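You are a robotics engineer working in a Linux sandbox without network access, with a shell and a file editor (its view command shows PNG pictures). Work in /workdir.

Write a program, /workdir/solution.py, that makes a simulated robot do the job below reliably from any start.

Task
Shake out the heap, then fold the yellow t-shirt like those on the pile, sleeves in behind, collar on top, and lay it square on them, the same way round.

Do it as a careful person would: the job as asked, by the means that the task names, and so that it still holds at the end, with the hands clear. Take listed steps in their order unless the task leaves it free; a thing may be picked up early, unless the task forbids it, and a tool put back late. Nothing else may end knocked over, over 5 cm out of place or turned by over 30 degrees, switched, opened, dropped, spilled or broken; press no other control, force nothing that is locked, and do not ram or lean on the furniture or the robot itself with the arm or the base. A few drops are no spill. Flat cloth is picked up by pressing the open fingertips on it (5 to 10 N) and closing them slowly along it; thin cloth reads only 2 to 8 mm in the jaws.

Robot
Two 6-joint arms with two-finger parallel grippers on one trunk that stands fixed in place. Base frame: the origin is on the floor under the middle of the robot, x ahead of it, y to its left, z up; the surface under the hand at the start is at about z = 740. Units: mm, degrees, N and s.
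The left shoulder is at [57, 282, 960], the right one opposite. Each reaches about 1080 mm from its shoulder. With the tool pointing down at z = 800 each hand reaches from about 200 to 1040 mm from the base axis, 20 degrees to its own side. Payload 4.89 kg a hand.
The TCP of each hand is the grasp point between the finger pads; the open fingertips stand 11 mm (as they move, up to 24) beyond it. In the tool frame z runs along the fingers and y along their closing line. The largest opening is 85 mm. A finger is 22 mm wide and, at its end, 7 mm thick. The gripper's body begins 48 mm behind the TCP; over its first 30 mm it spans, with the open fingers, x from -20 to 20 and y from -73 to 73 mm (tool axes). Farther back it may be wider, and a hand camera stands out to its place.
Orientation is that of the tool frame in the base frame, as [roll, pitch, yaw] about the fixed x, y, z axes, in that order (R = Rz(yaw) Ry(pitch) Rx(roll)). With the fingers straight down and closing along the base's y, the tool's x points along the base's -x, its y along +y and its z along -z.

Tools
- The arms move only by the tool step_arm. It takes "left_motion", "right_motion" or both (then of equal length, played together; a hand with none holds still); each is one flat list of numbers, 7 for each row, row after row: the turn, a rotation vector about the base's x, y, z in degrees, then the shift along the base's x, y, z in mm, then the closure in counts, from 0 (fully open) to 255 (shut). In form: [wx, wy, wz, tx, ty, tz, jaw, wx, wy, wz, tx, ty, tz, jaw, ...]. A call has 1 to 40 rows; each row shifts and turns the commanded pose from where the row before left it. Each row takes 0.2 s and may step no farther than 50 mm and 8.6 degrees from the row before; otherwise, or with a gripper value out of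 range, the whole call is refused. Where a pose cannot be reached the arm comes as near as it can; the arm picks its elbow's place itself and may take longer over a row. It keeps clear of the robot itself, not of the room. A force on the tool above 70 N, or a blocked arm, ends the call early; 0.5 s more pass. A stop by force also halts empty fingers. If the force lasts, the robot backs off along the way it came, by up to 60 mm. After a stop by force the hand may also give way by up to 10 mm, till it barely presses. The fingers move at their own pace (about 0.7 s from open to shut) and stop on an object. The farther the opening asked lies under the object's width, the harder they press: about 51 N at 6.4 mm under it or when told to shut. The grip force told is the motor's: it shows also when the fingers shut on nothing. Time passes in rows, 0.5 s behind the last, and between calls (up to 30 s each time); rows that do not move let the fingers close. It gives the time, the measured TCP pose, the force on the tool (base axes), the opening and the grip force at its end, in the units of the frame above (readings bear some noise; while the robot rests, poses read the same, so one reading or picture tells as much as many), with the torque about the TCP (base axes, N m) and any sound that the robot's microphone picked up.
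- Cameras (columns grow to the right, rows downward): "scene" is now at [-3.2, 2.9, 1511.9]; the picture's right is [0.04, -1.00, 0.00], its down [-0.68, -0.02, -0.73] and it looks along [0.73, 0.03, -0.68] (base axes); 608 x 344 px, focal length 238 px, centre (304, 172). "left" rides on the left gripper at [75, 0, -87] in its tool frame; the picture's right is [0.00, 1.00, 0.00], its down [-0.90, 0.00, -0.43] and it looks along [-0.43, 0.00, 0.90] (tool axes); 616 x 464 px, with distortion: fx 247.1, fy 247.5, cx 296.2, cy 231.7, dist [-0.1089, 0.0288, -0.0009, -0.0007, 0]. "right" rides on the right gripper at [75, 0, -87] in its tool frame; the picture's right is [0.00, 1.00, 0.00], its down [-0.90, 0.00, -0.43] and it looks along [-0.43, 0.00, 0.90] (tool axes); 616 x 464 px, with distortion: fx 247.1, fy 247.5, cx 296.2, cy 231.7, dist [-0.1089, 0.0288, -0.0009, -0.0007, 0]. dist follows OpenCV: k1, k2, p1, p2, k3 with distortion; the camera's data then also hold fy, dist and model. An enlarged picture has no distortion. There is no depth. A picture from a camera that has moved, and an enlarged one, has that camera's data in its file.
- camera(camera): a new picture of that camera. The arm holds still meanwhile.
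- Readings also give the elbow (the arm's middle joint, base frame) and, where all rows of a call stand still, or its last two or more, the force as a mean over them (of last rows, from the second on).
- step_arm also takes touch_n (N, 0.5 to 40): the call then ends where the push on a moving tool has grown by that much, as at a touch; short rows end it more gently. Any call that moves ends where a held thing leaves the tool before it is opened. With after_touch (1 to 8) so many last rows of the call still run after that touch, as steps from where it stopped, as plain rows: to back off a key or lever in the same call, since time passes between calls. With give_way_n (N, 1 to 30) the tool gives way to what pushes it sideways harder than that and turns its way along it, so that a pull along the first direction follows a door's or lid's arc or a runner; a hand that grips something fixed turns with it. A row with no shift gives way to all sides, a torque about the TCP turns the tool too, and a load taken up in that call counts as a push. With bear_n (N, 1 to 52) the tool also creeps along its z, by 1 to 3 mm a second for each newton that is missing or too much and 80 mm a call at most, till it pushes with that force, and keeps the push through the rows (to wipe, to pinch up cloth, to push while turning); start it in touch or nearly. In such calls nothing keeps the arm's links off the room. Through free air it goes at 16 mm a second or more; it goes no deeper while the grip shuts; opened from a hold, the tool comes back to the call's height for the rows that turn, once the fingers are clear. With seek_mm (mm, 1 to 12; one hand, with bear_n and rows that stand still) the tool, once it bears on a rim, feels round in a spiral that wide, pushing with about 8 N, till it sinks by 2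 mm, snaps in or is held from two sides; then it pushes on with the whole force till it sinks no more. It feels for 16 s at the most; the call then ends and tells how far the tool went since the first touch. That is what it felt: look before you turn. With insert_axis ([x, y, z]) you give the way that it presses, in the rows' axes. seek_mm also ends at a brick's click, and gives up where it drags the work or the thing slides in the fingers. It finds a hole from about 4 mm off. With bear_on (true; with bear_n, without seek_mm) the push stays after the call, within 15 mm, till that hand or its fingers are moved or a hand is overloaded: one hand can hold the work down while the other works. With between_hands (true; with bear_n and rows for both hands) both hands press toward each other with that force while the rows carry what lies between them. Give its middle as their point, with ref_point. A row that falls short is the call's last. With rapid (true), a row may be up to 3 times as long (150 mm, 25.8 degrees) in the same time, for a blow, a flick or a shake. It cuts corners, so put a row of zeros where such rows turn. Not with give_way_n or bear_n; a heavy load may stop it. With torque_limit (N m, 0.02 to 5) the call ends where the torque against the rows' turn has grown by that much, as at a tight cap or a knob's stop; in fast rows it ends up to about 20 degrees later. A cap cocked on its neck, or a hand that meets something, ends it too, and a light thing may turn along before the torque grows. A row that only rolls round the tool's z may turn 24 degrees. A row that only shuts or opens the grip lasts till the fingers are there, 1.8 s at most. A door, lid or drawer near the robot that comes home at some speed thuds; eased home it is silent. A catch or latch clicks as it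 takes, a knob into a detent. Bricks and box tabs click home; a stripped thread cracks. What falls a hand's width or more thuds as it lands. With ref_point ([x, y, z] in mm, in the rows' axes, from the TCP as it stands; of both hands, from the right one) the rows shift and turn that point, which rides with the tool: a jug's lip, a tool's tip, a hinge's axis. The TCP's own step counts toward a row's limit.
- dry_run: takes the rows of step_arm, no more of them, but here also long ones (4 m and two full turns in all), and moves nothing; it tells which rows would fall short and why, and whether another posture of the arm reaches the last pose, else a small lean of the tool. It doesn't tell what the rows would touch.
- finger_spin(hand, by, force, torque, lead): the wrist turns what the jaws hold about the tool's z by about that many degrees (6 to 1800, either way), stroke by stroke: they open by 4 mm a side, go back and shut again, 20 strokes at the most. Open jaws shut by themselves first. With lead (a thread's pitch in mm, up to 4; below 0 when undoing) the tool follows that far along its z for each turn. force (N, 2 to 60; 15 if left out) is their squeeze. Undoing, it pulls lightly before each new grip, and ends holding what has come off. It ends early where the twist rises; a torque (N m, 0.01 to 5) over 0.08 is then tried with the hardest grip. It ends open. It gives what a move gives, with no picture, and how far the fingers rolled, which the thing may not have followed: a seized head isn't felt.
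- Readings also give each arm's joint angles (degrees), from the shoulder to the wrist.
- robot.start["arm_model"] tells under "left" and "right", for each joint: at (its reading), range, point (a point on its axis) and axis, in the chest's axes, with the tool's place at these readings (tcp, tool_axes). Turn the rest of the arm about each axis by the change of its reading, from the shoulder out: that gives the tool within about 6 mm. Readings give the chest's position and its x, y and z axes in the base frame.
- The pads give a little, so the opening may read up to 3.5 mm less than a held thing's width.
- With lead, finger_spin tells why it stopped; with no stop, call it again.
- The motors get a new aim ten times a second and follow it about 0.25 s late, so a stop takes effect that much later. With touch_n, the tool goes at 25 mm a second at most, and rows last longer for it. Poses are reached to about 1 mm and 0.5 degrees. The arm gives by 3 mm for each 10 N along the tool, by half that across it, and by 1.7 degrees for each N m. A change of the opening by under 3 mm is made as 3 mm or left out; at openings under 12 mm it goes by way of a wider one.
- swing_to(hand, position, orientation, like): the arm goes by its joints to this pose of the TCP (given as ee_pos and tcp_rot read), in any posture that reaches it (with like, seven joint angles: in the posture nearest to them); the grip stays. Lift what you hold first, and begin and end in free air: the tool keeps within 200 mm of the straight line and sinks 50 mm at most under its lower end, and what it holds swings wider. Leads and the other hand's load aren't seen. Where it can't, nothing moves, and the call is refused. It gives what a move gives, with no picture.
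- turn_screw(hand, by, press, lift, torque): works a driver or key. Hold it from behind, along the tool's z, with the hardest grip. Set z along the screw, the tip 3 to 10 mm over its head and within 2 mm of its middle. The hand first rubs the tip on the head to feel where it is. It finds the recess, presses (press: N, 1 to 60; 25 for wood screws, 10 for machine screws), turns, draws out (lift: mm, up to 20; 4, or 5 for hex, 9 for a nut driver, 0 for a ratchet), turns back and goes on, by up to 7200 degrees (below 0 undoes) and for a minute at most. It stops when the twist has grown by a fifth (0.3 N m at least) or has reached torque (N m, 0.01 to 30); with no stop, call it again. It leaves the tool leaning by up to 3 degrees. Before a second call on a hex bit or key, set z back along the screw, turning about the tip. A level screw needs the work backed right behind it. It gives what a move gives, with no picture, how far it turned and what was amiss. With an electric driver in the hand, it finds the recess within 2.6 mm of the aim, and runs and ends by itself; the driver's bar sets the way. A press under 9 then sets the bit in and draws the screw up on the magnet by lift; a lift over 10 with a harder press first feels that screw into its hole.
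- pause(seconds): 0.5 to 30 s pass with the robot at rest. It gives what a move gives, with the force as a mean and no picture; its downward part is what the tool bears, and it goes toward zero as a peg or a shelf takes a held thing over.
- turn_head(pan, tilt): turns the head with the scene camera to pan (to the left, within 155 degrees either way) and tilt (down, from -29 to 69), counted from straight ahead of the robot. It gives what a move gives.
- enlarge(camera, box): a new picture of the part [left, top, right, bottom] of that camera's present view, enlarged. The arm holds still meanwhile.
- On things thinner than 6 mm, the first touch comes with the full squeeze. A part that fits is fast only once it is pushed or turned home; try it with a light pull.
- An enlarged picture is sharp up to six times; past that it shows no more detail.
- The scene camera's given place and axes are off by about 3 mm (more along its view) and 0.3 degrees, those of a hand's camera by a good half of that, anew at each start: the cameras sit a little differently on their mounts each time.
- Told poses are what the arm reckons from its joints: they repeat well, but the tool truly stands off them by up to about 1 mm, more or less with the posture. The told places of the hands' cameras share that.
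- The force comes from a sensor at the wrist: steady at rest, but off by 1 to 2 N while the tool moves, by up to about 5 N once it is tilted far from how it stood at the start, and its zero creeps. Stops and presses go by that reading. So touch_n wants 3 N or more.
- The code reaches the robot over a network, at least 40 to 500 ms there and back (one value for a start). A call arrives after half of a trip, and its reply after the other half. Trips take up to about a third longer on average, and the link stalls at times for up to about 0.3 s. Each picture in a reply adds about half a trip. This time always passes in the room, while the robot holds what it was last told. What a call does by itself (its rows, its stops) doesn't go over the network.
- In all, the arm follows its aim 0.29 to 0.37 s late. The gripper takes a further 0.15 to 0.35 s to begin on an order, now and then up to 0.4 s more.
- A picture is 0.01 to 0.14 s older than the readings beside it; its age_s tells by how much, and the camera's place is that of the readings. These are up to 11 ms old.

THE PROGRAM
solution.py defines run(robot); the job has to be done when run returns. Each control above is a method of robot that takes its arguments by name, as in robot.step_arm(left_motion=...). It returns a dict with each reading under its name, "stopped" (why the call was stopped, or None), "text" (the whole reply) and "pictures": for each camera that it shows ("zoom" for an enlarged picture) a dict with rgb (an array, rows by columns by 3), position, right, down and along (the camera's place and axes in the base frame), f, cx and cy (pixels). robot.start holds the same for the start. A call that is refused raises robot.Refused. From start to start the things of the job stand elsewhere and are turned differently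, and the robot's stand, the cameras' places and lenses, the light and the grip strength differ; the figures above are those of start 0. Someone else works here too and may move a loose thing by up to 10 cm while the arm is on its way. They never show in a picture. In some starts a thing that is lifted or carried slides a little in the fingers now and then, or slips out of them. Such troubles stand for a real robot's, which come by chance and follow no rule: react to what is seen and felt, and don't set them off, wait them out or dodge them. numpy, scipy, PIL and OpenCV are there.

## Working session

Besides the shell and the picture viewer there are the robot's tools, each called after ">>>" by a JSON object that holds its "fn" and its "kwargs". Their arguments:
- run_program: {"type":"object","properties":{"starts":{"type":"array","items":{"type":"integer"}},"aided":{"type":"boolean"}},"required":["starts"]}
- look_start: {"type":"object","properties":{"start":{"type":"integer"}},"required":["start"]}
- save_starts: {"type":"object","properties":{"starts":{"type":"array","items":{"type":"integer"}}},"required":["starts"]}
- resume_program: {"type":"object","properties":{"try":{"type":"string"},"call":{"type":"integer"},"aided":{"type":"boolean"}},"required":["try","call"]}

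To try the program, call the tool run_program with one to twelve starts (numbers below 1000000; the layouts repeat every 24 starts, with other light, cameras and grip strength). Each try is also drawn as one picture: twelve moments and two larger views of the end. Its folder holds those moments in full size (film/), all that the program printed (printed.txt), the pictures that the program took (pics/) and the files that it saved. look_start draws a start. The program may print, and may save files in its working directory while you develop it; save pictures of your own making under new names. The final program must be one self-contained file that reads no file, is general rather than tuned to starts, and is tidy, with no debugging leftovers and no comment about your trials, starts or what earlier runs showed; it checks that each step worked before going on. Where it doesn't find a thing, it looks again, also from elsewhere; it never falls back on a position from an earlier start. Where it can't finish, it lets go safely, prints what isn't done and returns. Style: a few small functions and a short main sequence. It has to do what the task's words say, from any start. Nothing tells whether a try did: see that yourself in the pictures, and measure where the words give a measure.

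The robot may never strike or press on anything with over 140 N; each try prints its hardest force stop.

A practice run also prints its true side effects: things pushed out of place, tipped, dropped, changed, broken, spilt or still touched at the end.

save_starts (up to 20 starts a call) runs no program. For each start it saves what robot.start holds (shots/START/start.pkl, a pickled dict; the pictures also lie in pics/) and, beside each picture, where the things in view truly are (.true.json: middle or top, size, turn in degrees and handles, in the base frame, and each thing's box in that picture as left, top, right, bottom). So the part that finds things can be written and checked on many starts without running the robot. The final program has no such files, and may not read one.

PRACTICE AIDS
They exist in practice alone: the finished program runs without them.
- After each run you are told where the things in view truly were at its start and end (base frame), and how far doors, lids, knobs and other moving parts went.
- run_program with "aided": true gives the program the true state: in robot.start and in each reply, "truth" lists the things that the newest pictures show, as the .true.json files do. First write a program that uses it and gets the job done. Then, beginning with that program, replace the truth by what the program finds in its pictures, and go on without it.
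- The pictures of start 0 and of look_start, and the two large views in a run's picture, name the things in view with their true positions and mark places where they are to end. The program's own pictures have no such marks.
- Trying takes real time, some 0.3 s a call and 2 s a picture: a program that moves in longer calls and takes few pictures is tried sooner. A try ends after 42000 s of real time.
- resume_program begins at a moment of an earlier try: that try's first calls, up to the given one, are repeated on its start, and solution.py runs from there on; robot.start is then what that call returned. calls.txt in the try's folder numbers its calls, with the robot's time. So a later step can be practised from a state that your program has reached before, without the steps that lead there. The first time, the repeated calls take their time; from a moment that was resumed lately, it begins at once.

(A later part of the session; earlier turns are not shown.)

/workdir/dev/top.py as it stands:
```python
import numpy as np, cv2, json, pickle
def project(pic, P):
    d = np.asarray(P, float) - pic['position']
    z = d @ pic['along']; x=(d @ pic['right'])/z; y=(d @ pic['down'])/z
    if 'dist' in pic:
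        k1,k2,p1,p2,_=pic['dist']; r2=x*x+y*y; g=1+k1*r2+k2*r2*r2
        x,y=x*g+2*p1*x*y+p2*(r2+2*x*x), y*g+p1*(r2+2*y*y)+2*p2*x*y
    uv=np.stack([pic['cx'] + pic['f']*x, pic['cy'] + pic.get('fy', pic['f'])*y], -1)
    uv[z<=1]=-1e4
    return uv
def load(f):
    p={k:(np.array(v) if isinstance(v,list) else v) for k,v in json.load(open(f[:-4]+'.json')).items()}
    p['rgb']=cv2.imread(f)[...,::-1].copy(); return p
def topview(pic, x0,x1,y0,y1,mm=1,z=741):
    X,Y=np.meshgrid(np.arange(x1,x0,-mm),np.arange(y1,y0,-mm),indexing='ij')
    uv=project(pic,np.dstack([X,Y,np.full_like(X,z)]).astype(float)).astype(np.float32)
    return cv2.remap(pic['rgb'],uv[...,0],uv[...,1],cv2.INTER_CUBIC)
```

```bash
cd /workdir; for s in 8 7 3 22; do echo "=== $s"; cut -c1-330 runs/011_start$s/log.txt | tail -n 42; done; ls runs/011_start8 runs/011_start8/pics
```

```text
=== 8
  match left [0. 2.] 0.005
down[3] t=80.2 w=1156 | l [462, -122, 741, -3, 0, 0, 32] d[0.5, 0.3, 0.5] F[-0.7, 0.4, 2.4] gap 32.5 gf 0.2 | r [771, -44, 741, -3, 0, 0, 32] d[0.3, -0.1, 0.8] F[-0.3, -0.4, 1.8] gap 32.5 gf 0.1
close[3] t=82.3 w=1211 | l [463, -106, 742, -3, 0, 0, 0] d[0.6, -0.8, 0.7] F[-0.3, -2.1, 7.0] gap 2.1 gf 60.4 | r [772, -28, 742, -3, 0, 0, 0] d[0.5, -0.5, 0.2] F[-0.1, -0.3, 4.8] gap 2.3 gf 60.3
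fold[10] t=86.1 w=1327 | l [479, 173, 755, -3, -3, -50, 0] d[-2.1, 0.9, -2.9] F[0.5, -1.2, 2.0] gap 2.1 gf 60.9 | r [777, 58, 755, -3, -3, -50, 0] d[-0.6, 0.5, -3.1] F[0.3, 0.5, 0.2] gap 2.3 gf 60.9
open[1] t=87.8 w=1367 | l [477, 174, 759, -3, -3, -50, 24] d[0.2, -0.1, 0.0] F[-0.1, -1.3, 1.1] gap 23.9 gf 0.0 | r [776, 58, 757, -3, -3, -50, 24] d[0.0, 0.0, 0.0] F[0.8, 0.6, -0.1] gap 24.4 gf 0.0
away[9] t=90.5 w=1392 | l [430, 470, 1000, 0, 0, 0, 24] d[-0.5, -0.2, 0.1] F[-0.2, -0.4, 0.3] gap 23.9 gf 0.2 | r [430, -470, 1000, 0, 0, 0, 24] d[-1.0, 0.2, -0.2] F[-0.3, 0.2, -0.3] gap 24.4 gf 0.1
  TRUTH side ABCD [[790, 144, 762], [792, 69, 756], [471, 182, 754], [469, 85, 760]] N [376, 122, 742] c [573, 117, 747] open 0.53 top 769.0 corners [[361, 71, 747], [797, 18, 753], [806, 190, 753], [384, 209, 748]]
{'a': array([ 0.99939965, -0.03464585]), 'l': array([0.03464585, 0.99939965]), 'mid': np.float64(135.96120701718723), 'width': np.float64(185.98982535559176), 'end': np.float64(801.6042183414147), 'length': np.float64(449.9168132927429), 'fill': np.float64(0.9481169732087622)}
mid 135.96120701718723 139.64944476845443
over[6] t=93.8 w=1401 | l [798, 172, 840, -92, 0, 0, 36] d[0.1, 0.4, 0.7] F[0.2, -0.3, 0.1] gap 35.9 gf 0.1 | r [800, 44, 840, 88, 0, 0, 36] d[0.9, -0.7, 0.0] F[-0.6, -0.1, -0.1] gap 36.4 gf 0.0
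  match left [-2.  0.] 0.022
  match right [-4. -4.] 0.024
down[3] t=97.0 w=1435 | l [796, 172, 743, -92, 0, 0, 36] d[0.7, -0.1, -0.1] F[0.0, 0.5, 4.0] gap 35.9 gf 0.6 | r [796, 40, 743, 88, 0, 0, 36] d[0.2, 0.3, 1.1] F[-0.3, 0.6, 0.9] gap 36.4 gf 0.0
close[3] t=99.1 w=1492 | l [778, 173, 743, -92, 0, 0, 0] d[1.0, -0.5, 0.8] F[1.6, 0.1, 6.3] gap 2.9 gf 60.9 | r [778, 41, 744, 88, 0, 0, 0] d[0.8, 0.2, -0.1] F[1.9, 0.9, 4.9] gap 3.1 gf 60.6
fold[16] t=103.2 w=1609 | l [399, 193, 758, -92, 45, -7, 0] d[5.1, -0.4, 10.9] F[-2.7, -0.2, -1.6] gap 2.9 gf 60.7 | r [394, 59, 758, 88, 45, 3, 0] d[-0.6, -0.3, -3.1] F[0.3, 1.4, 0.5] gap 2.9 gf 60.8
open[1] t=104.9 w=1653 | l [404, 192, 776, -92, 45, -7, 28] d[0.2, 0.0, -7.1] F[-2.7, 0.0, -1.4] gap 28.1 gf 0.2 | r [393, 59, 762, 88, 45, 3, 28] d[0.0, 0.2, -0.4] F[0.0, 1.0, 0.1] gap 28.1 gf 0.1
away[8] t=106.0 w=1675 | l [430, 470, 1000, 0, 0, 0, 28] d[-35.2, -276.2, -218.9] F[-2.2, 0.2, -1.9] gap 28.1 gf 0.1 | r [430, -470, 1000, 0, 0, 0, 28] d[-61.7, 527.9, -213.3] F[0.2, 1.6, 0.3] gap 28.1 gf 0.2
   !! None 'time: 106.0\nleft_ee_pos: [378.9, 196.3, 798.9]\nleft_tcp_rot: [138.2, 4.7, 86.2]\nleft_wrist_force: [-2.2, 0.2, -1.9]\nleft_moment: [-0.05, -0.38, 0.01]\nleft_finger_gap: 28.1\nleft_gripper_force: 0.1\nleft' []
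above[5] t=107.9 w=1716 | r [713, -186, 1040, 90, 0, 0, 0] d[0.2, -1.5, -0.6] F[-0.3, 0.0, -1.5] gap 0.0 gf 48.4
back[4] t=110.8 w=1756 | r [430, -470, 1000, 0, 0, 0, 0] d[0.3, 0.9, 0.2] F[-0.2, 0.0, -0.2] gap 0.0 gf 48.6
41 {'centre': array([ 721.75671387, -221.45947266]), 'a': array([ 0.98639391, -0.16439905]), 'length': 216.34906005859375, 'width': 178.5373077392578, 'filled': [np.int64(599), np.int64(781)]} [724.0, -216.0, 771.0] -101.0
  TRUTH half ABCD [[384, 165, 746], [375, 89, 745], [469, 181, 752], [466, 82, 756]] N [375, 122, 742] c [485, 121, 752] open 0.27 top 783.0 corners [[376, 35, 761], [572, 24, 754], [574, 205, 773], [390, 218, 757]]
A {'a': array([ 0.9989551 , -0.04570236]), 'l': array([0.04570236, 0.9989551 ]), 'mid': np.float64(142.57589790702508), 'width': np.float64(190.45623466276356), 'end': np.float64(578.107032329574), 'length': np.float64(236.24214829321517), 'fill': np.float64(0.9773649433589994)}
packet 224.25084284554788 190.45623466276356
over[5] t=114.1 w=1774 | l [382, 183, 840, -93, 6, 0, 44] d[-0.2, 0.1, 0.3] F[0.2, 0.5, 0.1] gap 43.9 gf 0.1 | r [374, 59, 840, 87, 6, 0, 44] d[-1.2, 0.3, 0.3] F[0.0, 0.2, 0.1] gap 44.5 gf 0.0
  match left [ 4. 16.] 0.061 [364. 183.] [374. 199.]
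  match right [ 8. -2.] 0.018 [356.  60.] [365.  57.]
down[3] t=116.4 w=1793 | l [392, 198, 742, -93, 6, 0, 44] d[0.3, -0.1, 0.7] F[-0.3, 0.8, 4.6] gap 43.9 gf 0.7 | r [383, 57, 742, 87, 6, 0, 44] d[1.0, 0.2, 1.6] F[-0.5, 0.8, 3.1] gap 44.7 gf 0.0
press[3] t=117.9 w=1838 | l [392, 198, 741, -93, 6, 0, 44] d[0.5, -0.2, 1.1] F[-1.0, 0.6, 6.8] gap 43.9 gf 1.2 | r [383, 57, 741, 87, 6, 0, 44] d[0.7, 0.2, 1.1] F[0.9, -0.8, 7.4] gap 44.7 gf 1.3
  z {'left': np.float64(2.130689702967288), 'right': np.float64(2.1309802551530765)}
close[6] t=120.6 w=1949 | l [412, 197, 744, -93, 18, -1, 0] d[-1.3, -0.4, 2.2] F[-3.1, -0.6, 7.6] gap 6.5 gf 15.6 | r [403, 56, 744, 87, 18, -1, 0] d[-0.6, 1.3, 2.5] F[0.0, 1.3, 11.1] gap 4.4 gf 60.6
lift[5] t=122.4 w=2028 | l [446, 197, 832, -93, 0, 0, 0] d[-0.2, 0.2, -2.8] F[-0.6, -0.4, -0.1] gap 4.7 gf 60.9 | r [440, 53, 832, 87, 0, 0, 0] d[-1.3, -2.0, -4.3] F[-0.1, 0.4, -0.6] gap 3.9 gf 60.4
  TRUTH lifted ABCD [[442, 161, 842], [429, 82, 845], [474, 184, 770], [473, 84, 769]] N [433, 118, 834] c [496, 123, 772] open 0.2 top 853.0 corners [[433, 33, 820], [572, 25, 751], [581, 206, 769], [449, 223, 830]]
delta 0 Lg 184.25084284554788
lift[13] t=127.0 w=2168 | l [590, -127, 995, -99, 0, 0, 0] d[1.0, 1.8, 0.9] F[0.1, 0.0, -0.2] gap 4.7 gf 60.9 | r [567, -269, 995, 81, 0, 0, 0] d[1.2, 0.9, -0.1] F[-0.4, 0.6, -0.4] gap 3.9 gf 60.6
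  TRUTH carried ABCD [[582, -161, 1008], [563, -237, 1012], [595, -140, 909], [578, -238, 914]] N [570, -202, 1001] c [587, -195, 906] open 0.08 top 1019.0 corners [[555, -279, 942], [599, -288, 834], [638, -108, 844], [597, -100, 997]]
lay[9] t=130.9 w=2308 | l [807, -163, 797, -99, -44, 7, 0] d[-0.9, 0.2, 1.6] F[-1.7, 0.2, 4.6] gap 4.7 gf 60.5 | r [783, -305, 797, 81, -44, 7, 0] d[-0.2, -0.7, -0.9] F[-0.8, -0.7, 0.0] gap 3.9 gf 61.0
  TRUTH down ABCD [[796, -191, 823], [791, -277, 818], [722, -174, 791], [701, -264, 794]] N [787, -240, 809] c [712, -220, 797] open 0.24 top 829.0 corners [[608, -291, 801], [793, -323, 812], [815, -138, 806], [648, -120, 794]]
open[1] t=133.8 w=2383 | l [806, -162, 802, -99, -44, 7, 28] d[0.7, -1.9, -2.0] F[0.2, -0.6, 0.8] gap 27.6 gf 0.1 | r [783, -305, 802, 81, -44, 7, 28] d[0.1, -0.4, 0.4] F[0.2, -0.7, -1.0] gap 28.1 gf 0.2
away[10] t=137.8 w=2419 | l [430, 470, 1000, 0, 0, 0, 28] d[0.4, -0.0, 0.4] F[-0.3, 0.0, 0.3] gap 27.6 gf 0.1 | r [430, -470, 1000, 0, 0, 0, 28] d[-0.0, -0.4, 0.4] F[0.4, 0.7, 0.1] gap 28.1 gf 0.1
  TRUTH end ABCD [[831, -207, 792], [812, -276, 794], [722, -174, 792], [700, -264, 794]] N [805, -245, 791] c [713, -220, 795] open 0.27 top 820.0 corners [[606, -291, 797], [810, -324, 790], [850, -159, 794], [646, -120, 803]]
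above[4] t=139.9 w=2425 | r [722, -191, 1040, 90, 0, 0, 0] d[0.3, 0.1, 0.2] F[0.2, 0.0, -0.7] gap 0.0 gf 49.5
=== 7
  match left [-2.  4.] 0.008
down[3] t=78.5 w=1196 | l [460, -118, 741, -2, 0, 0, 32] d[0.5, 0.1, 0.5] F[1.4, 0.0, 3.7] gap 31.8 gf 0.5 | r [775, -40, 741, -2, 0, 0, 32] d[-0.3, -0.4, 0.5] F[0.4, 0.3, 0.8] gap 31.8 gf 0.3
close[3] t=79.8 w=1232 | l [460, -102, 742, -2, 0, 0, 0] d[0.2, -0.6, 0.8] F[-0.1, -2.2, 7.3] gap 1.9 gf 46.1 | r [776, -24, 742, -2, 0, 0, 0] d[1.3, -0.5, 0.2] F[0.3, -1.5, 4.9] gap 2.2 gf 46.1
fold[10] t=82.8 w=1304 | l [471, 170, 755, -2, -2, -50, 0] d[-0.3, 1.0, -3.3] F[-4.1, -0.1, -0.8] gap 1.9 gf 46.4 | r [781, 68, 755, -2, -2, -50, 0] d[-0.9, 1.1, -2.6] F[0.2, -0.7, -0.3] gap 2.2 gf 45.9
open[1] t=84.3 w=1338 | l [470, 171, 758, -2, -2, -50, 24] d[0.2, -0.1, 0.3] F[-4.0, -0.1, -0.5] gap 24.1 gf 0.0 | r [780, 69, 758, -2, -2, -50, 24] d[0.1, -0.6, -0.2] F[0.0, -0.6, -0.1] gap 24.4 gf 0.0
away[9] t=87.7 w=1360 | l [430, 470, 1000, 0, 0, 0, 24] d[-0.3, -0.3, -0.1] F[0.6, -0.1, -0.2] gap 24.1 gf 0.0 | r [430, -470, 1000, 0, 0, 0, 24] d[0.5, -0.6, 1.5] F[0.1, 0.4, -0.4] gap 24.4 gf 0.1
  TRUTH side ABCD [[795, 148, 755], [793, 79, 755], [468, 178, 756], [470, 78, 753]] N [376, 125, 742] c [573, 118, 747] open 0.53 top 766.0 corners [[379, 204, 744], [391, 41, 754], [803, 26, 747], [804, 198, 751]]
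{'a': array([ 0.99993389, -0.01149881]), 'l': array([0.01149881, 0.99993389]), 'mid': np.float64(124.69646966240441), 'width': np.float64(185.73204520198644), 'end': np.float64(804.1498791994741), 'length': np.float64(450.2202043964767), 'fill': np.float64(0.950354609929078)}
mid 124.69646966240441 128.9247928495362
over[6] t=90.9 w=1368 | l [798, 180, 840, -91, 0, 0, 36] d[0.6, -0.5, 1.1] F[0.1, 0.1, -0.7] gap 35.9 gf 0.1 | r [798, 52, 840, 89, 0, 0, 36] d[-0.1, 0.1, 0.5] F[0.0, -0.2, -0.6] gap 36.3 gf 0.0
  match left [-4. -2.] 0.014
  match right [-2.  2.] 0.016
down[3] t=93.8 w=1401 | l [794, 178, 743, -91, 0, 0, 36] d[-0.6, 0.4, 0.1] F[0.7, 0.4, 2.5] gap 35.9 gf 0.2 | r [796, 54, 743, 89, 0, 0, 36] d[-0.4, 0.1, -0.4] F[0.3, -1.4, 2.3] gap 36.3 gf 0.3
close[3] t=95.7 w=1454 | l [776, 178, 743, -91, 0, 0, 0] d[0.9, -0.6, 1.0] F[-0.3, -0.4, 7.2] gap 4.1 gf 46.3 | r [778, 54, 743, 89, 0, 0, 0] d[0.3, 0.1, 0.9] F[0.8, 0.2, 6.9] gap 3.3 gf 45.6
fold[16] t=99.7 w=1576 | l [396, 187, 758, -91, 45, -6, 0] d[4.5, 0.1, 6.8] F[-1.8, -1.2, -1.0] gap 3.7 gf 45.4 | r [395, 62, 758, 89, 45, 4, 0] d[-0.5, -0.3, -3.3] F[0.1, 1.3, -1.0] gap 3.3 gf 46.4
open[1] t=101.2 w=1617 | l [401, 187, 772, -91, 45, -6, 28] d[0.3, -0.3, -0.4] F[-1.7, -1.5, -2.2] gap 27.8 gf 0.1 | r [394, 61, 762, 89, 45, 4, 28] d[0.2, 0.1, -0.6] F[-0.3, 1.5, -2.3] gap 28.1 gf 0.0
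away[8] t=102.3 w=1640 | l [430, 470, 1000, 0, 0, 0, 28] d[-44.2, -280.8, -215.1] F[-1.0, -1.1, -1.6] gap 27.8 gf 0.0 | r [430, -470, 1000, 0, 0, 0, 28] d[-60.1, 529.4, -213.5] F[-0.1, 1.0, -2.0] gap 28.1 gf 0.1
   !! None 'time: 102.3\nleft_ee_pos: [370.1, 191.3, 802.9]\nleft_tcp_rot: [138.8, 4.6, 87.7]\nleft_wrist_force: [-1.0, -1.1, -1.6]\nleft_moment: [0.11, -0.27, 0.04]\nleft_finger_gap: 27.8\nleft_gripper_force: 0.0\nleft' ['stops so far: 1']
above[4] t=104.7 w=1688 | r [677, -186, 1040, 90, 0, 0, 0] d[-0.6, 1.6, -0.1] F[0.4, -0.1, -0.3] gap 0.0 gf 35.7
back[4] t=106.5 w=1727 | r [430, -470, 1000, 0, 0, 0, 0] d[-0.6, 0.4, -0.9] F[-0.9, 0.1, 0.0] gap 0.0 gf 34.8
41 {'centre': array([ 679.91326904, -210.99624634]), 'a': array([ 0.99905616, -0.04343727]), 'length': 216.40426635742188, 'width': 176.96324157714844, 'filled': [np.int64(570), np.int64(793)]} [682.0, -211.0, 771.0] -93.0
  TRUTH half ABCD [[372, 151, 746], [372, 86, 746], [465, 179, 753], [467, 76, 749]] N [375, 125, 742] c [482, 120, 753] open 0.25 top 805.0 corners [[378, 204, 744], [373, 40, 767], [567, 25, 746], [577, 203, 752]]
C {'a': array([ 0.9999778 , -0.00666261]), 'l': array([0.00666261, 0.9999778 ]), 'mid': np.float64(125.29528182205226), 'width': np.float64(187.6601057533675), 'end': np.float64(580.4520305941375), 'length': np.float64(232.96611260242793), 'fill': np.float64(0.9730526315789474)}
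packet 203.37171576675365 187.6601057533675
over[5] t=109.6 w=1770 | l [396, 167, 837, -90, 0, 0, 44] d[0.3, -1.2, 0.6] F[0.0, 0.3, -0.1] gap 44.4 gf 0.1 | r [396, 43, 837, 90, 0, 0, 44] d[0.9, 0.0, 0.9] F[-0.2, -0.6, -0.2] gap 44.4 gf 0.1
  match left [-6. 22.] 0.126 [378. 167.] [365. 189.]
  match right [0. 2.] 0.019 [378.  43.] [370.  45.]
down[3] t=111.6 w=1789 | l [383, 189, 739, -90, 0, 0, 44] d[2.0, 0.7, 3.9] F[2.3, 1.0, 12.2] gap 45.5 gf 2.7 | r [388, 45, 739, 90, 0, 0, 44] d[0.8, 0.1, 4.0] F[0.7, -2.1, 11.7] gap 44.8 gf 2.6
press[3] t=113.0 w=1829 | l [383, 189, 738, -90, 0, 0, 44] d[0.8, -0.5, 3.7] F[3.7, 0.1, 10.9] gap 45.9 gf 3.9 | r [388, 45, 738, 90, 0, 0, 44] d[1.1, -0.0, 4.7] F[2.1, -1.2, 14.0] gap 45.1 gf 3.7
  z {'left': np.float64(4.695031806173347), 'right': np.float64(5.6957628683092025)}
close[6] t=116.7 w=1968 | l [403, 189, 744, -90, 0, 0, 0] d[-3.0, -0.7, 1.9] F[-6.0, -0.4, 28.6] gap 4.8 gf 30.5 | r [407, 45, 745, 90, 0, 0, 0] d[-2.7, 0.7, 1.4] F[-3.2, 0.4, 12.4] gap 6.3 gf 10.5
lift[3] t=118.9 w=2048 | l [435, 190, 822, -90, 0, 0, 0] d[-0.1, 1.8, -9.7] F[0.3, -0.3, -0.3] gap 4.1 gf 28.1 | r [434, 43, 822, 90, 0, 0, 0] d[0.9, -3.1, -5.0] F[0.0, 0.8, -0.8] gap 5.9 gf 8.7
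  TRUTH lifted ABCD [[423, 160, 812], [422, 76, 823], [458, 177, 754], [465, 75, 750]] N [397, 119, 792] c [485, 120, 763] open 0.22 top 845.0 corners [[378, 197, 759], [427, 32, 805], [571, 33, 767], [569, 208, 752]]
delta 0 Lg 163.37171576675365
lift[12] t=123.1 w=2176 | l [549, -132, 974, -92, 0, 0, 0] d[0.4, 1.4, 0.7] F[0.3, -0.3, -0.7] gap 4.1 gf 27.8 | r [542, -278, 974, 88, 0, 0, 0] d[0.1, 0.6, -0.2] F[-0.1, 0.2, -0.5] gap 5.9 gf 8.8
  TRUTH carried ABCD [[537, -162, 975], [529, -242, 981], [537, -78, 753], [458, -141, 750]] N [428, -42, 742] c [523, -150, 815] open 0.28 top 1003.0 corners [[372, -110, 745], [543, -293, 972], [612, -108, 791], [496, 12, 748]]
lay[9] t=126.8 w=2298 | l [747, -140, 797, -92, -45, 2, 0] d[-0.7, -2.0, 0.2] F[-0.3, 0.9, -0.4] gap 4.1 gf 27.7 | r [740, -287, 797, 88, -45, 2, 0] d[-0.1, -0.6, 0.8] F[0.0, 0.8, 0.1] gap 5.5 gf 7.5
  TRUTH down ABCD [[736, -174, 806], [735, -253, 811], [537, -88, 754], [478, -170, 750]] N [423, -82, 742] c [581, -164, 770] open 0.45 top 826.0 corners [[387, -162, 745], [757, -300, 813], [752, -115, 804], [475, -12, 748]]
open[1] t=129.4 w=2363 | l [746, -143, 802, -92, -45, 2, 28] d[1.1, 1.0, -0.5] F[-1.3, 1.2, -0.6] gap 28.1 gf 0.1 | r [740, -288, 805, 88, -45, 2, 28] d[-0.3, -0.0, -1.2] F[0.9, 0.1, 0.3] gap 27.8 gf 0.1
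away[9] t=133.0 w=2392 | l [430, 470, 1000, 0, 0, 0, 28] d[-0.8, -0.8, 0.5] F[0.5, 0.2, -0.6] gap 28.1 gf 0.0 | r [430, -470, 1000, 0, 0, 0, 28] d[0.8, -0.6, 0.0] F[-0.1, 0.0, -0.7] gap 27.8 gf 0.0
  TRUTH end ABCD [[760, -177, 800], [768, -253, 797], [537, -88, 754], [478, -170, 750]] N [423, -82, 742] c [582, -164, 769] open 0.47 top 826.0 corners [[387, -162, 746], [758, -303, 794], [777, -127, 785], [475, -12, 748]]
above[4] t=134.8 w=2398 | r [680, -181, 1040, 90, 0, 0, 0] d[-0.3, 0.8, 0.5] F[-0.6, 0.0, -0.4] gap 0.0 gf 36.8
=== 3
fold[10] t=76.0 w=1300 | l [478, 51, 755, -2, -1, -50, 0] d[0.2, 1.2, -2.7] F[0.6, -3.1, 3.6] gap 2.2 gf 58.1 | r [781, -45, 755, -2, -1, -50, 0] d[-0.7, 0.5, -3.2] F[-2.8, 2.6, 6.3] gap 2.5 gf 57.7
open[1] t=77.6 w=1341 | l [478, 52, 759, -2, -1, -50, 24] d[-0.2, -0.7, -0.2] F[0.5, -3.6, 3.7] gap 24.1 gf 0.0 | r [780, -44, 758, -2, -1, -50, 24] d[-0.2, -0.2, -0.3] F[-2.7, 3.2, 5.7] gap 24.5 gf 0.0
away[8] t=80.9 w=1366 | l [430, 470, 1000, 0, 0, 0, 24] d[-0.3, 0.3, -0.5] F[0.2, -0.6, 0.3] gap 24.1 gf 0.0 | r [430, -470, 1000, 0, 0, 0, 24] d[0.8, -0.1, 0.4] F[0.1, 0.3, -0.2] gap 24.5 gf 0.0
  TRUTH side ABCD [[790, 33, 750], [790, -36, 754], [466, 59, 758], [465, -31, 757]] N [373, 10, 742] c [572, 3, 747] open 0.54 top 767.0 corners [[379, 89, 743], [382, -78, 745], [797, -94, 744], [797, 89, 748]]
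{'a': array([ 0.99981024, -0.01948038]), 'l': array([0.01948038, 0.99981024]), 'mid': np.float64(13.318269318881718), 'width': np.float64(188.09447745219197), 'end': np.float64(808.5053613853443), 'length': np.float64(447.83342075298214), 'fill': np.float64(0.9350525480648086)}
mid 13.318269318881718 15.433676367852598
over[5] t=82.9 w=1372 | l [801, 62, 840, -91, 0, 0, 36] d[-0.7, -0.1, 0.0] F[-0.2, 0.2, -0.2] gap 36.0 gf 0.1 | r [800, -66, 840, 89, 0, 0, 36] d[-0.6, 0.5, 0.5] F[0.5, 0.5, -0.5] gap 36.4 gf 0.1
  match left [-6. -2.] 0.028
  match right [-6.  2.] 0.019
down[3] t=84.8 w=1387 | l [795, 60, 743, -91, 0, 0, 36] d[1.4, 0.4, 1.4] F[0.7, 0.0, 3.0] gap 36.0 gf 0.2 | r [794, -64, 743, 89, 0, 0, 36] d[1.0, -1.0, 0.5] F[-1.0, 0.4, 3.1] gap 36.4 gf 0.4
close[3] t=86.8 w=1442 | l [777, 60, 744, -91, 0, 0, 0] d[0.4, 0.1, 0.3] F[1.3, 0.2, 6.5] gap 2.9 gf 58.1 | r [776, -64, 744, 89, 0, 0, 0] d[0.4, -0.1, 0.7] F[-0.1, 0.0, 6.0] gap 3.2 gf 57.9
fold[16] t=91.7 w=1587 | l [396, 71, 758, -91, 45, -6, 0] d[-0.3, 0.0, -2.7] F[-0.6, -2.1, 3.5] gap 2.9 gf 57.6 | r [394, -55, 758, 89, 45, 4, 0] d[-1.6, 1.0, -3.2] F[1.0, -0.8, 1.7] gap 3.2 gf 57.4
open[1] t=93.3 w=1627 | l [396, 71, 762, -91, 45, -6, 28] d[0.2, -0.1, -0.6] F[-1.2, -1.4, 2.2] gap 28.1 gf 0.1 | r [392, -54, 762, 89, 45, 4, 28] d[0.1, -0.1, -0.2] F[0.0, 0.0, 0.3] gap 28.1 gf 0.0
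away[8] t=96.7 w=1666 | l [430, 470, 1000, 0, 0, 0, 28] d[-1.2, 0.3, 0.5] F[0.7, -0.1, -0.2] gap 28.1 gf 0.0 | r [430, -470, 1000, 0, 0, 0, 28] d[0.6, -0.8, 0.1] F[-0.2, 0.5, 0.2] gap 28.1 gf 0.0
above[4] t=99.1 w=1674 | r [703, -433, 1040, 90, 0, 0, 0] d[-1.6, 0.3, 0.0] F[-0.4, -0.2, 0.3] gap 0.0 gf 45.3
back[4] t=101.8 w=1685 | r [430, -470, 1000, 0, 0, 0, 0] d[2.1, 0.3, 0.2] F[-0.3, 0.1, -0.4] gap 0.0 gf 45.2
41 {'centre': array([ 709.46075439, -465.11541748]), 'a': array([0.99978306, 0.02082881]), 'length': 219.1607666015625, 'width': 180.0026092529297, 'filled': [np.int64(591), np.int64(811)]} [712.0, -466.0, 771.0] -89.0
  TRUTH half ABCD [[379, 42, 744], [370, -28, 748], [458, 58, 752], [460, -31, 754]] N [371, 10, 742] c [481, 6, 752] open 0.27 top 774.0 corners [[370, -83, 757], [567, -90, 743], [576, 97, 764], [375, 94, 757]]
F {'a': array([ 0.99991737, -0.01285474]), 'l': array([0.01285474, 0.99991737]), 'mid': np.float64(13.233969698301088), 'width': np.float64(190.1826683843234), 'end': np.float64(581.6919087193344), 'length': np.float64(239.00030131651022), 'fill': np.float64(0.9796641679486369)}
packet 229.38730137273603 190.1826683843234
over[4] t=104.2 w=1693 | l [372, 70, 842, -91, 9, 0, 38] d[-0.2, -0.0, 0.2] F[-0.2, 0.1, 1.1] gap 38.2 gf 0.0 | r [363, -54, 842, 89, 9, 0, 38] d[-0.4, -0.4, -0.1] F[-0.1, -0.1, -0.1] gap 38.2 gf 0.1
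  match left [ 6. -4.] 0.031 [357.  70.] [360.  66.]
  match right [22.  0.] 0.033 [348. -54.] [377. -54.]
down[3] t=106.2 w=1713 | l [375, 66, 744, -91, 9, 0, 38] d[-0.1, -0.0, 0.5] F[-0.4, -0.4, 2.9] gap 38.2 gf 0.4 | r [392, -54, 744, 89, 9, 0, 38] d[0.3, 0.0, 2.4] F[-0.7, -0.1, 7.1] gap 38.2 gf 0.9
press[3] t=107.5 w=1751 | l [375, 66, 743, -91, 9, 0, 38] d[0.0, 0.1, 0.2] F[0.3, -0.3, 6.3] gap 38.2 gf 0.2 | r [392, -54, 743, 89, 9, 0, 38] d[-0.6, 0.7, 2.8] F[-0.9, 0.0, 8.2] gap 38.5 gf 1.8
  z {'left': np.float64(1.1635109761460853), 'right': np.float64(3.8371558471942535)}
close[7] t=110.3 w=1843 | l [392, 65, 745, -91, 35, 0, 0] d[-1.0, -0.3, 1.8] F[-2.6, -2.0, 9.8] gap 5.0 gf 9.4 | r [409, -55, 747, 89, 35, 0, 0] d[-1.1, 0.4, 1.4] F[-2.4, 0.4, 8.3] gap 7.6 gf 19.6
lift[7] t=113.4 w=1950 | l [439, 67, 838, -91, 0, 0, 0] d[0.2, 0.6, -2.8] F[0.2, -0.6, 0.0] gap 4.7 gf 7.7 | r [437, -57, 838, 89, 0, 0, 0] d[-0.7, -0.4, -3.6] F[0.1, 0.8, -0.5] gap 6.8 gf 16.3
  TRUTH lifted ABCD [[436, 45, 836], [415, -39, 835], [461, 52, 763], [473, -37, 773]] N [429, 11, 833] c [494, 2, 773] open 0.21 top 857.0 corners [[423, -78, 838], [583, -89, 762], [575, 94, 762], [426, 95, 818]]
delta 30 Lg 195.38730137273603
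lift[16] t=118.5 w=2125 | l [536, -388, 1006, -89, 0, 0, 0] d[0.0, 0.2, 0.3] F[0.4, -1.6, 0.8] gap 4.7 gf 7.5 | r [539, -513, 1006, 91, 0, 0, 0] d[-0.5, -0.3, 0.2] F[-0.4, 0.6, -0.4] gap 6.8 gf 17.1
  TRUTH carried ABCD [[534, -410, 1011], [517, -494, 1007], [536, -410, 916], [540, -502, 922]] N [529, -444, 1008] c [543, -463, 911] open 0.09 top 1030.0 corners [[520, -365, 977], [539, -568, 854], [572, -566, 849], [577, -383, 826]]
lay[17] t=124.5 w=2373 | l [767, -383, 797, -44, -31, -32, 0] d[-0.1, 0.7, 1.4] F[-0.4, -3.8, 5.5] gap 2.5 gf 58.1 | r [769, -508, 797, 91, -45, -1, 0] d[-0.3, -0.8, -0.3] F[-0.8, 1.2, 2.1] gap 6.5 gf 13.8
  TRUTH down ABCD [[764, -405, 803], [756, -492, 814], [685, -411, 797], [669, -497, 802]] N [760, -443, 809] c [676, -461, 796] open 0.25 top 821.0 corners [[581, -386, 798], [609, -568, 786], [783, -530, 803], [751, -362, 783]]
open[1] t=127.2 w=2473 | l [767, -383, 806, -44, -31, -32, 28] d[-0.2, -1.7, -1.5] F[0.6, -2.5, 3.3] gap 28.4 gf 0.0
away[11] t=130.4 w=2558 | l [430, 470, 1000, 0, 0, 0, 28] d[-0.2, 0.1, -0.8] F[0.7, -0.1, 0.4] gap 28.4 gf 0.0
  TRUTH left off ABCD [[770, -409, 800], [756, -492, 814], [685, -411, 797], [670, -497, 802]] N [761, -443, 805] c [676, -461, 796] open 0.25 top 821.0 corners [[581, -386, 798], [610, -568, 785], [783, -529, 803], [768, -355, 796]]
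pull[2] t=131.8 w=2593 | r [793, -526, 797, 91, -45, -1, 0] d[-0.4, -0.2, -0.2] F[-1.4, 1.5, 2.3] gap 6.5 gf 14.1
open[1] t=133.4 w=2624 | r [793, -527, 802, 91, -45, -1, 28] d[0.4, -0.2, -0.3] F[0.7, 1.0, 0.4] gap 28.4 gf 0.0
away[8] t=135.8 w=2648 | r [430, -470, 1000, 0, 0, 0, 28] d[0.3, 0.1, 0.5] F[-0.4, 0.4, 0.0] gap 28.4 gf 0.1
  TRUTH end ABCD [[797, -423, 797], [820, -495, 802], [705, -424, 792], [691, -511, 801]] N [790, -457, 789] c [697, -475, 794] open 0.29 top 822.0 corners [[597, -400, 808], [629, -584, 784], [833, -544, 789], [798, -372, 799]]
above[4] t=137.6 w=2652 | r [709, -435, 1040, 90, 0, 0, 0] d[-0.2, 1.0, -0.4] F[-0.1, 0.4, 0.1] gap 0.0 gf 46.4
=== 22
back[5] t=110.0 w=1665 | r [430, -470, 1000, 0, 0, 0, 0] d[0.5, -0.2, -0.9] F[-0.1, 0.1, 0.0] gap 0.0 gf 41.0
41 {'centre': array([ 924.6751709 , -243.11737061]), 'a': array([ 0.98521173, -0.1713413 ]), 'length': 214.69052124023438, 'width': 178.4518585205078, 'filled': [np.int64(624), np.int64(798)]} [924.0, -242.0, 771.0] -100.0
  TRUTH half ABCD [[377, 133, 746], [367, 53, 746], [456, 154, 752], [462, 39, 751]] N [368, 92, 742] c [478, 95, 753] open 0.27 top 781.0 corners [[375, 182, 747], [380, 4, 763], [567, 4, 755], [567, 188, 768]]
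E {'a': array([0.999992  , 0.00400084]), 'l': array([-0.00400084,  0.999992  ]), 'mid': np.float64(94.92678973772325), 'width': np.float64(189.46355457413455), 'end': np.float64(581.6129433535108), 'length': np.float64(235.0395918937749), 'fill': np.float64(0.9590701933270418)}
packet 221.86221703533352 189.46355457413455
over[5] t=112.3 w=1671 | l [405, 165, 842, -90, 0, 0, 36] d[-0.7, -0.2, 0.6] F[0.1, -0.8, -0.1] gap 36.0 gf 0.1 | r [400, 33, 842, 90, 0, 0, 36] d[-0.1, -1.2, 0.7] F[-0.5, 0.1, 0.2] gap 36.0 gf 0.0
  match left [ 2. -2.] 0.022 [362. 165.] [362. 163.]
  match right [ 6. -2.] 0.018 [357.  33.] [362.  31.]
down[3] t=114.6 w=1693 | l [405, 163, 744, -90, 0, 0, 36] d[1.3, -0.2, 2.0] F[0.0, 0.6, 8.6] gap 36.0 gf 0.3 | r [405, 31, 744, 90, 0, 0, 36] d[0.8, -0.2, 2.0] F[-0.4, -1.1, 8.1] gap 36.0 gf 0.9
press[3] t=116.1 w=1742 | l [405, 163, 743, -90, 0, 0, 36] d[0.8, 0.2, 3.0] F[1.4, -0.3, 9.6] gap 36.0 gf 0.5 | r [405, 31, 743, 90, 0, 0, 36] d[0.8, -0.1, 2.8] F[0.2, -1.7, 10.1] gap 36.0 gf 0.8
  z {'left': np.float64(4.002435068024965), 'right': np.float64(3.80243506802492)}
close[6] t=118.2 w=1829 | l [421, 163, 748, -90, 0, 0, 0] d[-1.8, -0.1, -0.1] F[-2.7, -0.7, 9.8] gap 1.9 gf 56.0 | r [420, 31, 747, 90, 0, 0, 0] d[-2.1, 0.9, 0.2] F[-3.9, 0.2, 10.7] gap 3.1 gf 53.1
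lift[3] t=120.6 w=1907 | l [450, 165, 820, -90, 0, 0, 0] d[-0.3, 0.2, -3.3] F[0.1, -0.4, -0.3] gap 1.9 gf 55.8 | r [451, 30, 820, 90, 0, 0, 0] d[-0.1, 0.3, -3.6] F[-0.3, 0.0, -0.3] gap 3.1 gf 53.7
  TRUTH lifted ABCD [[385, 156, 781], [414, 16, 776], [456, 154, 753], [461, 39, 751]] N [369, 92, 742] c [484, 94, 759] open 0.27 top 834.0 corners [[378, 180, 751], [382, 12, 744], [572, 3, 750], [570, 186, 767]]
put back[6] t=123.0 w=1983 | l [418, 165, 758, -90, 40, 0, 0] d[0.1, 0.3, 0.5] F[-0.4, -0.7, 0.7] gap 1.9 gf 56.1 | r [419, 30, 758, 90, 40, 0, 0] d[0.6, -0.3, 0.5] F[-0.5, -0.3, 3.0] gap 3.1 gf 52.7
open[1] t=124.7 w=2034 | l [418, 165, 765, -90, 40, 0, 28] d[0.4, 0.2, -0.3] F[-0.3, -0.9, 0.4] gap 27.9 gf 0.0 | r [419, 30, 765, 90, 40, 0, 28] d[0.1, 0.2, -0.6] F[-0.8, -0.3, 2.3] gap 27.9 gf 0.1
away[8] t=127.4 w=2063 | l [430, 470, 1000, 0, 0, 0, 28] d[-0.4, -0.9, 0.4] F[-0.4, -0.3, 0.0] gap 27.9 gf 0.1 | r [430, -470, 1000, 0, 0, 0, 28] d[-0.4, 1.0, 0.2] F[-0.3, 0.4, -0.1] gap 27.9 gf 0.0
  TRUTH half ABCD [[377, 153, 746], [404, 15, 755], [454, 154, 751], [458, 38, 751]] N [365, 93, 742] c [479, 95, 752] open 0.28 top 780.0 corners [[387, 195, 752], [375, 13, 742], [568, 2, 752], [568, 186, 768]]
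A {'a': array([ 0.99927303, -0.03812361]), 'l': array([0.03812361, 0.99927303]), 'mid': np.float64(116.60932371706795), 'width': np.float64(192.48912404530068), 'end': np.float64(577.4821177301145), 'length': np.float64(239.29824142254955), 'fill': np.float64(0.9586116740529198)}
packet 222.72717751568894 192.48912404530068
over[5] t=130.0 w=2073 | l [380, 169, 840, -92, 6, 0, 44] d[-0.2, 0.8, -0.5] F[-0.5, -0.4, -0.6] gap 44.0 gf 0.2 | r [374, 37, 840, 88, 6, 0, 44] d[-0.5, -0.9, 0.1] F[-0.6, -0.2, 0.3] gap 44.0 gf 0.0
  match left [ 0. -4.] 0.023 [362. 170.] [362. 166.]
  match right [ 4. -2.] 0.01 [356.  38.] [358.  36.]
down[3] t=132.3 w=2097 | l [380, 165, 742, -92, 6, 0, 44] d[0.3, -0.2, 1.0] F[-0.2, 0.8, 3.3] gap 44.0 gf 0.1 | r [376, 35, 742, 88, 6, 0, 44] d[0.8, 0.1, 1.0] F[-0.6, -0.8, 3.4] gap 44.0 gf 0.4
press[3] t=133.8 w=2142 | l [380, 165, 741, -92, 6, 0, 44] d[0.5, -0.1, 0.6] F[-0.6, 1.0, 6.8] gap 44.0 gf 1.1 | r [376, 35, 741, 88, 6, 0, 44] d[0.6, 0.8, 0.9] F[0.1, -1.1, 6.1] gap 44.3 gf 0.6
  z {'left': np.float64(1.6170818465741377), 'right': np.float64(1.9125943842266224)}
close[6] t=137.1 w=2252 | l [400, 164, 743, -92, 18, -1, 0] d[1.9, -0.5, 2.9] F[3.5, -0.3, 14.1] gap 7.1 gf 46.8 | r [395, 34, 744, 88, 18, -1, 0] d[-0.3, -0.4, 1.2] F[-0.6, 0.8, 8.1] gap 3.1 gf 55.4
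lift[5] t=138.9 w=2321 | l [437, 164, 831, -92, 0, 0, 0] d[-2.1, 0.3, -5.6] F[0.6, -2.0, -1.3] gap 6.5 gf 43.6 | r [432, 30, 831, 88, 0, 0, 0] d[-0.2, -0.4, -2.9] F[-0.6, 1.4, -0.7] gap 2.8 gf 55.8
  TRUTH lifted ABCD [[435, 157, 841], [435, 11, 816], [461, 152, 776], [469, 37, 779]] N [427, 92, 836] c [490, 93, 775] open 0.21 top 850.0 corners [[423, 5, 829], [571, 1, 754], [573, 185, 763], [436, 197, 836]]
delta 85 Lg 182.72717751568894
lift[13] t=143.0 w=2433 | l [743, -84, 994, -100, 0, 0, 0] d[0.1, -0.1, -0.1] F[0.2, -1.0, -0.8] gap 6.5 gf 42.6 | r [720, -216, 994, 80, 0, 0, 0] d[-0.0, -0.5, -0.2] F[-0.1, 1.5, -0.2] gap 2.8 gf 55.4
  TRUTH carried ABCD [[741, -92, 1010], [717, -235, 979], [745, -97, 934], [731, -210, 927]] N [724, -155, 1002] c [744, -155, 908] open 0.08 top 1018.0 corners [[707, -243, 962], [748, -244, 828], [779, -64, 836], [744, -61, 1006]]
lay[10] t=146.2 w=2514 | l [957, -122, 797, -100, -44, 8, 0] d[-1.0, 0.5, 0.6] F[-1.7, -2.8, -1.0] gap 6.5 gf 42.4 | r [934, -254, 797, 80, -44, 8, 0] d[-0.9, 0.9, -0.1] F[0.3, 2.8, 0.7] gap 2.8 gf 55.4
  TRUTH down ABCD [[949, -121, 814], [915, -264, 790], [922, -131, 771], [878, -228, 795]] N [937, -191, 808] c [880, -171, 784] open 0.22 top 825.0 corners [[774, -230, 775], [931, -281, 786], [976, -110, 780], [831, -65, 762]]
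open[1] t=148.2 w=2563 | l [956, -121, 804, -100, -44, 8, 28] d[0.7, 0.3, -0.1] F[-1.1, -0.6, -0.4] gap 28.5 gf 0.0
away[11] t=151.5 w=2635 | l [430, 470, 1000, 0, 0, 0, 28] d[-0.0, -1.4, -0.6] F[0.0, -0.9, 0.3] gap 28.5 gf 0.0
  TRUTH left off ABCD [[1006, -156, 786], [915, -264, 790], [921, -131, 770], [879, -228, 796]] N [949, -203, 812] c [882, -172, 783] open 0.23 top 819.0 corners [[775, -230, 774], [931, -281, 786], [1020, -149, 753], [831, -65, 763]]
pull[5] t=153.7 w=2695 | r [985, -321, 797, 80, -44, 8, 0] d[0.1, 0.1, -0.6] F[-0.1, 0.7, 0.3] gap 2.8 gf 56.3
open[1] t=155.4 w=2735 | r [985, -321, 799, 80, -44, 8, 28] d[-0.2, -0.2, 0.0] F[0.0, 0.1, -0.5] gap 27.9 gf 0.0
away[9] t=159.2 w=2760 | r [430, -470, 1000, 0, 0, 0, 28] d[1.1, -0.3, 0.3] F[-0.2, 0.1, 0.1] gap 27.9 gf 0.0
  TRUTH end ABCD [[1010, -160, 788], [936, -284, 786], [952, -156, 791], [917, -264, 803]] N [1018, -278, 783] c [913, -203, 791] open 0.27 top 821.0 corners [[799, -246, 804], [984, -338, 788], [1041, -188, 787], [878, -85, 786]]
above[5] t=161.7 w=2766 | r [925, -213, 1040, 90, 0, 0, 0] d[0.5, 1.0, -0.4] F[-0.5, -0.1, -0.2] gap 0.0 gf 44.9
runs/011_start8:
calls.txt
film
film.png
log.txt
pics
printed.txt
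solution.py

runs/011_start8/pics:
000_left.json
000_left.png
000_right.json
000_right.png
000_scene.json
000_scene.png
002_zoom.json
002_zoom.png
003_zoom.json
003_zoom.png
006_left.json
006_left.png
011_zoom.json
011_zoom.png
013_right.json
013_right.png
025_zoom.json
025_zoom.png
028_left.json
028_left.png
029_right.json
029_right.png
038_zoom.json
038_zoom.png
041_left.json
041_left.png
042_right.json
042_right.png
050_zoom.json
050_zoom.png
052_right.json
052_right.png
053_left.json
053_left.png
061_zoom.json
061_zoom.png
064_left.json
064_left.png
065_right.json
065_right.png
074_right.json
074_right.png
077_zoom.json
077_zoom.png
079_left.json
079_left.png
080_right.json
080_right.png
086_zoom.json
086_zoom.png
089_zoom.json
089_zoom.png
091_zoom.json
091_zoom.png
095_zoom.json
095_zoom.png
097_right.json
097_right.png
```

```bash
cd /workdir; cat dev/mock.py dev/t6.py dev/kin.py dev/td.py dev/mk.py; nproc; free -g
```

```text
"""Kinematic stand-in: checks row limits and reach, replays canned pictures/truth."""
import sys, pickle, numpy as np
sys.path.insert(0,'/workdir/dev')
from kin import ik
from scipy.spatial.transform import Rotation as Rot
class Refused(Exception): pass
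class Mock:
    Refused = Refused
    def __init__(s, start):
        s.start = pickle.load(open(f'/workdir/shots/{start}/start.pkl','rb')); s.t=0; s.calls=0
        s.P={h:(np.array(s.start[h+'_ee_pos']),Rot.from_euler('xyz',s.start[h+'_tcp_rot'],degrees=True)) for h in('left','right')}
        s.gap={'left':85,'right':85}; s.verbose=True; s.j6={'left':0,'right':0}
    def reply(s, stopped=None):
        r=dict(s.start); r.update(time=round(s.t,1),stopped=stopped,pictures={},text='head pan, tilt')
        for h,(p,R) in s.P.items():
            r[h+'_ee_pos']=p.round(1).tolist(); r[h+'_tcp_rot']=R.as_euler('xyz',degrees=True).tolist(); r[h+'_finger_gap']=max(3.,s.gap[h])
        return r
    def step_arm(s,left_motion=None,right_motion=None,**kw):
        s.calls+=1; M={h:np.array(m).reshape(-1,7) for h,m in(('left',left_motion),('right',right_motion)) if m is not None}
        n={len(m) for m in M.values()}; assert len(n)==1, n; n=n.pop(); assert 1<=n<=40
        k=3 if kw.get('rapid') else 1; worst={}; stopped=None
        for i in range(n):
            for h,m in M.items():
                r=m[i]
                if np.linalg.norm(r[:3])>8.6*k or np.linalg.norm(r[3:6])>50*k or not 0<=r[6]<=255: raise Refused(f'row {i} {h} {r}')
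                p,R=s.P[h]; s.P[h]=p,R=p+r[3:6],Rot.from_rotvec(r[:3],degrees=True)*R; s.gap[h]=85*(1-r[6]/255)
                mg,j,_=ik(h,p,R)
                if mg<0 or abs(j['j6'])>172 or abs(j['j6']-s.j6[h])>100 or j['j5']>168 or j['j5']<12 or j['el']>150: worst[h]=(i,p.round(),round(mg),{a:round(b) for a,b in (j or {}).items()})
                if j: s.j6[h]=j['j6']
            s.t+=0.2; s.moved()
            if kw.get('touch_n') and s.touched(i,n): stopped='touch'; break
        s.t+=0.8
        if worst and s.verbose: print('  REACH call',s.calls,worst)
        return s.reply(stopped)
    def moved(s): pass
    def touched(s,i,n): return i>=n//2
    def dry_run(s,**k): return {'text':'dry'}
import sys, os, json, glob; sys.path[:0]=['/workdir','/workdir/dev']
os.chdir('/tmp')
from mock import *
from top import load
import solution as S, numpy as np, time
P='/workdir/runs/010_start%d/pics/%03d_zoom.png'
PIC={'heap':[(14,3)],'dragged':[(14,11)],'laid':[(14,26)],'flat':[(14,41)],'side':[(14,53),(17,61)],'half':[(17,78)]*3}
for st in S.V:
    class M(Mock):
        def enlarge(s,camera,box):
            assert box[2]>box[0] and box[3]>box[1], box
            return dict(pictures={'zoom':s.start['pictures']['scene']},truth=s.start['truth'])
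        def camera(s,camera): return {'pictures':{camera:S.LAST}}
    m=M(st); T=json.load(open(f'/workdir/shots/{st}/pics/000_scene.true.json'))['things']; m.start['truth']=T
    zoom=S.Bot.zoom; View=S.View; Q={k:list(v) for k,v in PIC.items()}
    def fake(b,pts,tag=''):
        p=zoom(b,pts,tag)
        if tag in Q: p=load(P%Q[tag].pop(0))
        if tag=='lifted' and len(Q['half'])==1: b.neck[2]=900
        b.pic=S.LAST=p; return p
    pp=S.pile_pose; g=[t for t in T if 'green' in t['name']][0]
    S.Bot.zoom=fake; S.View=lambda pic,height=3,offset=(0,0),rows=None: View(pic,height,offset); S.pile_pose=lambda v: dict(centre=S.A(*g['centre'][:2]),a=S.heading(g['yaw']+90)); t=time.time()
    S.run(m); print(st,'t',round(m.t),m.calls,round(time.time()-t,1)); S.Bot.zoom=zoom; S.View=View; S.pile_pose=pp
import numpy as np
from scipy.spatial.transform import Rotation as Rot
def ik(hand, p, R):
    """returns reach margin (mm, >0 ok), joints (approx), key points"""
    s = 1 if hand=='left' else -1
    M = R.as_matrix(); z = M[:,2]
    base = np.array([60, 420*s, 960.])
    W = np.asarray(p,float) - 242*z
    d = W[:2]-base[:2]; r = np.linalg.norm(d)
    if r < 140: return -999, None, None
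    ang = np.arctan2(d[1], d[0]) + s*np.arcsin(134/r)
    f = np.array([np.cos(ang), np.sin(ang), 0]); n = np.array([-f[1], f[0], 0])
    a5 = np.cross(z, n); k = np.linalg.norm(a5)
    a5 = a5/max(k,1e-6)
    W1 = W - 100*a5
    u, v = (W1-base)@f, W1[2]-960
    D = np.hypot(u, v)
    c = np.clip((D*D-425**2-392**2)/(2*425*392), -1, 1); el = np.arccos(c)
    sh = np.arctan2(v,u) + np.arctan2(392*np.sin(el), 425+392*np.cos(el))
    E = base + 425*(np.cos(sh)*f + np.sin(sh)*np.array([0,0,1.]))
    j5 = np.degrees(np.arccos(np.clip(-s*z@n,-1,1)))
    j6 = np.degrees(np.arctan2(M[:,1]@a5, -M[:,0]@a5))*-s
    return 816-D, dict(j1=-s*np.degrees(ang), sh=90-np.degrees(sh), el=np.degrees(el), j5=j5, j6=j6), dict(E=E, W1=W1, W=W, n=n*s, tcp=np.asarray(p,float), z=z, x=M[:,0], y=M[:,1])
if __name__=='__main__':
    D=Rot.from_euler('xyz',[180,0,180],degrees=True)
    for h,p in [('left',[615.3,271.9,1043.1]),('right',[529.8,-183,1099]),('left',[801,50,765.7]),('left',[707.3,51.6,1233.6])]:
        print(ik(h,p,D)[:2])
    print(ik('left',[753.2,63.8,983.6],Rot.from_euler('xyz',[-179.9,-23.9,179.8],degrees=True))[:2])
import sys, os; sys.path[:0]=['/workdir','/workdir/dev']; cwd=os.getcwd(); os.chdir('/tmp')
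from solution import *
from top import load
os.chdir(cwd)
def td(f, c, half=260, z=743, s=1.6):
    pic=load(f); n=int(2*half*s); u=(np.arange(n)-n/2)/s
    X,Y=np.meshgrid(c[0]-u,c[1]-u,indexing='ij')
    uv=project(pic,np.dstack([X,Y,np.full(X.shape,z)])).astype(np.float32)
    im=cv2.remap(pic['rgb'],uv[...,0],uv[...,1],cv2.INTER_CUBIC)[...,::-1].copy()
    for x in range(int(c[0]-half)//50*50,int(c[0]+half),50):
        r=int(n/2-(x-c[0])*s); cv2.line(im,(0,r),(12,r),(255,0,0),1); cv2.putText(im,str(x),(14,r+4),0,0.4,(255,0,0),1)
        for y in range(int(c[1]-half)//50*50,int(c[1]+half),50):
            q=int(n/2-(y-c[1])*s); cv2.drawMarker(im,(q,r),(255,0,0),cv2.MARKER_CROSS,5,1)
    for y in range(int(c[1]-half)//50*50,int(c[1]+half),50):
        q=int(n/2-(y-c[1])*s); cv2.putText(im,str(y),(q-12,n-5),0,0.4,(255,0,0),1)
    cv2.putText(im,'/'.join(f.split('/')[1::2]),(50,14),0,0.5,(0,0,0),1)
    return im
if __name__=='__main__':
    out,cols,half,s,z=sys.argv[1],int(sys.argv[2]),float(sys.argv[3]),float(sys.argv[4]),float(sys.argv[5]); T=[]
    for a in sys.argv[6:]:
        f,x,y=a.split(','); T.append(td(f,(float(x),float(y)),half,z,s))
    while len(T)%cols: T.append(T[0]*0)
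    cv2.imwrite(out,np.vstack([np.hstack(T[i:i+cols]) for i in range(0,len(T),cols)]))
import sys, os; sys.path[:0]=['/workdir','/workdir/dev']; cwd=os.getcwd(); os.chdir('/tmp')
from solution import *
from top import load
os.chdir(cwd)
T=[]
for f in sys.argv[2:]:
    pic=load(f); v=View(pic,rows=None if 'zoom' in f else 250); im=pic['rgb'][...,::-1].copy()
    edge=v.cloth&~ndi.binary_erosion(v.cloth)
    for u,w in project(pic,np.c_[GRID[edge],np.full(edge.sum(),743)]).astype(int): cv2.circle(im,(int(u),int(w)),0,(255,0,0),1)
    for p,d in v.corners():
        u,w=project(pic,[*p,743]).astype(int); cv2.circle(im,(int(u),int(w)),5,(0,0,255),1)
    T.append(cv2.resize(im,(616,464)))
while len(T)%3: T.append(T[0]*0)
cv2.imwrite(sys.argv[1],np.vstack([np.hstack(T[i:i+3]) for i in range(0,len(T),3)]))
2
               total        used        free      shared  buff/cache   available
Mem:               3           0           3           0           0           3
Swap:              0           0           0
```

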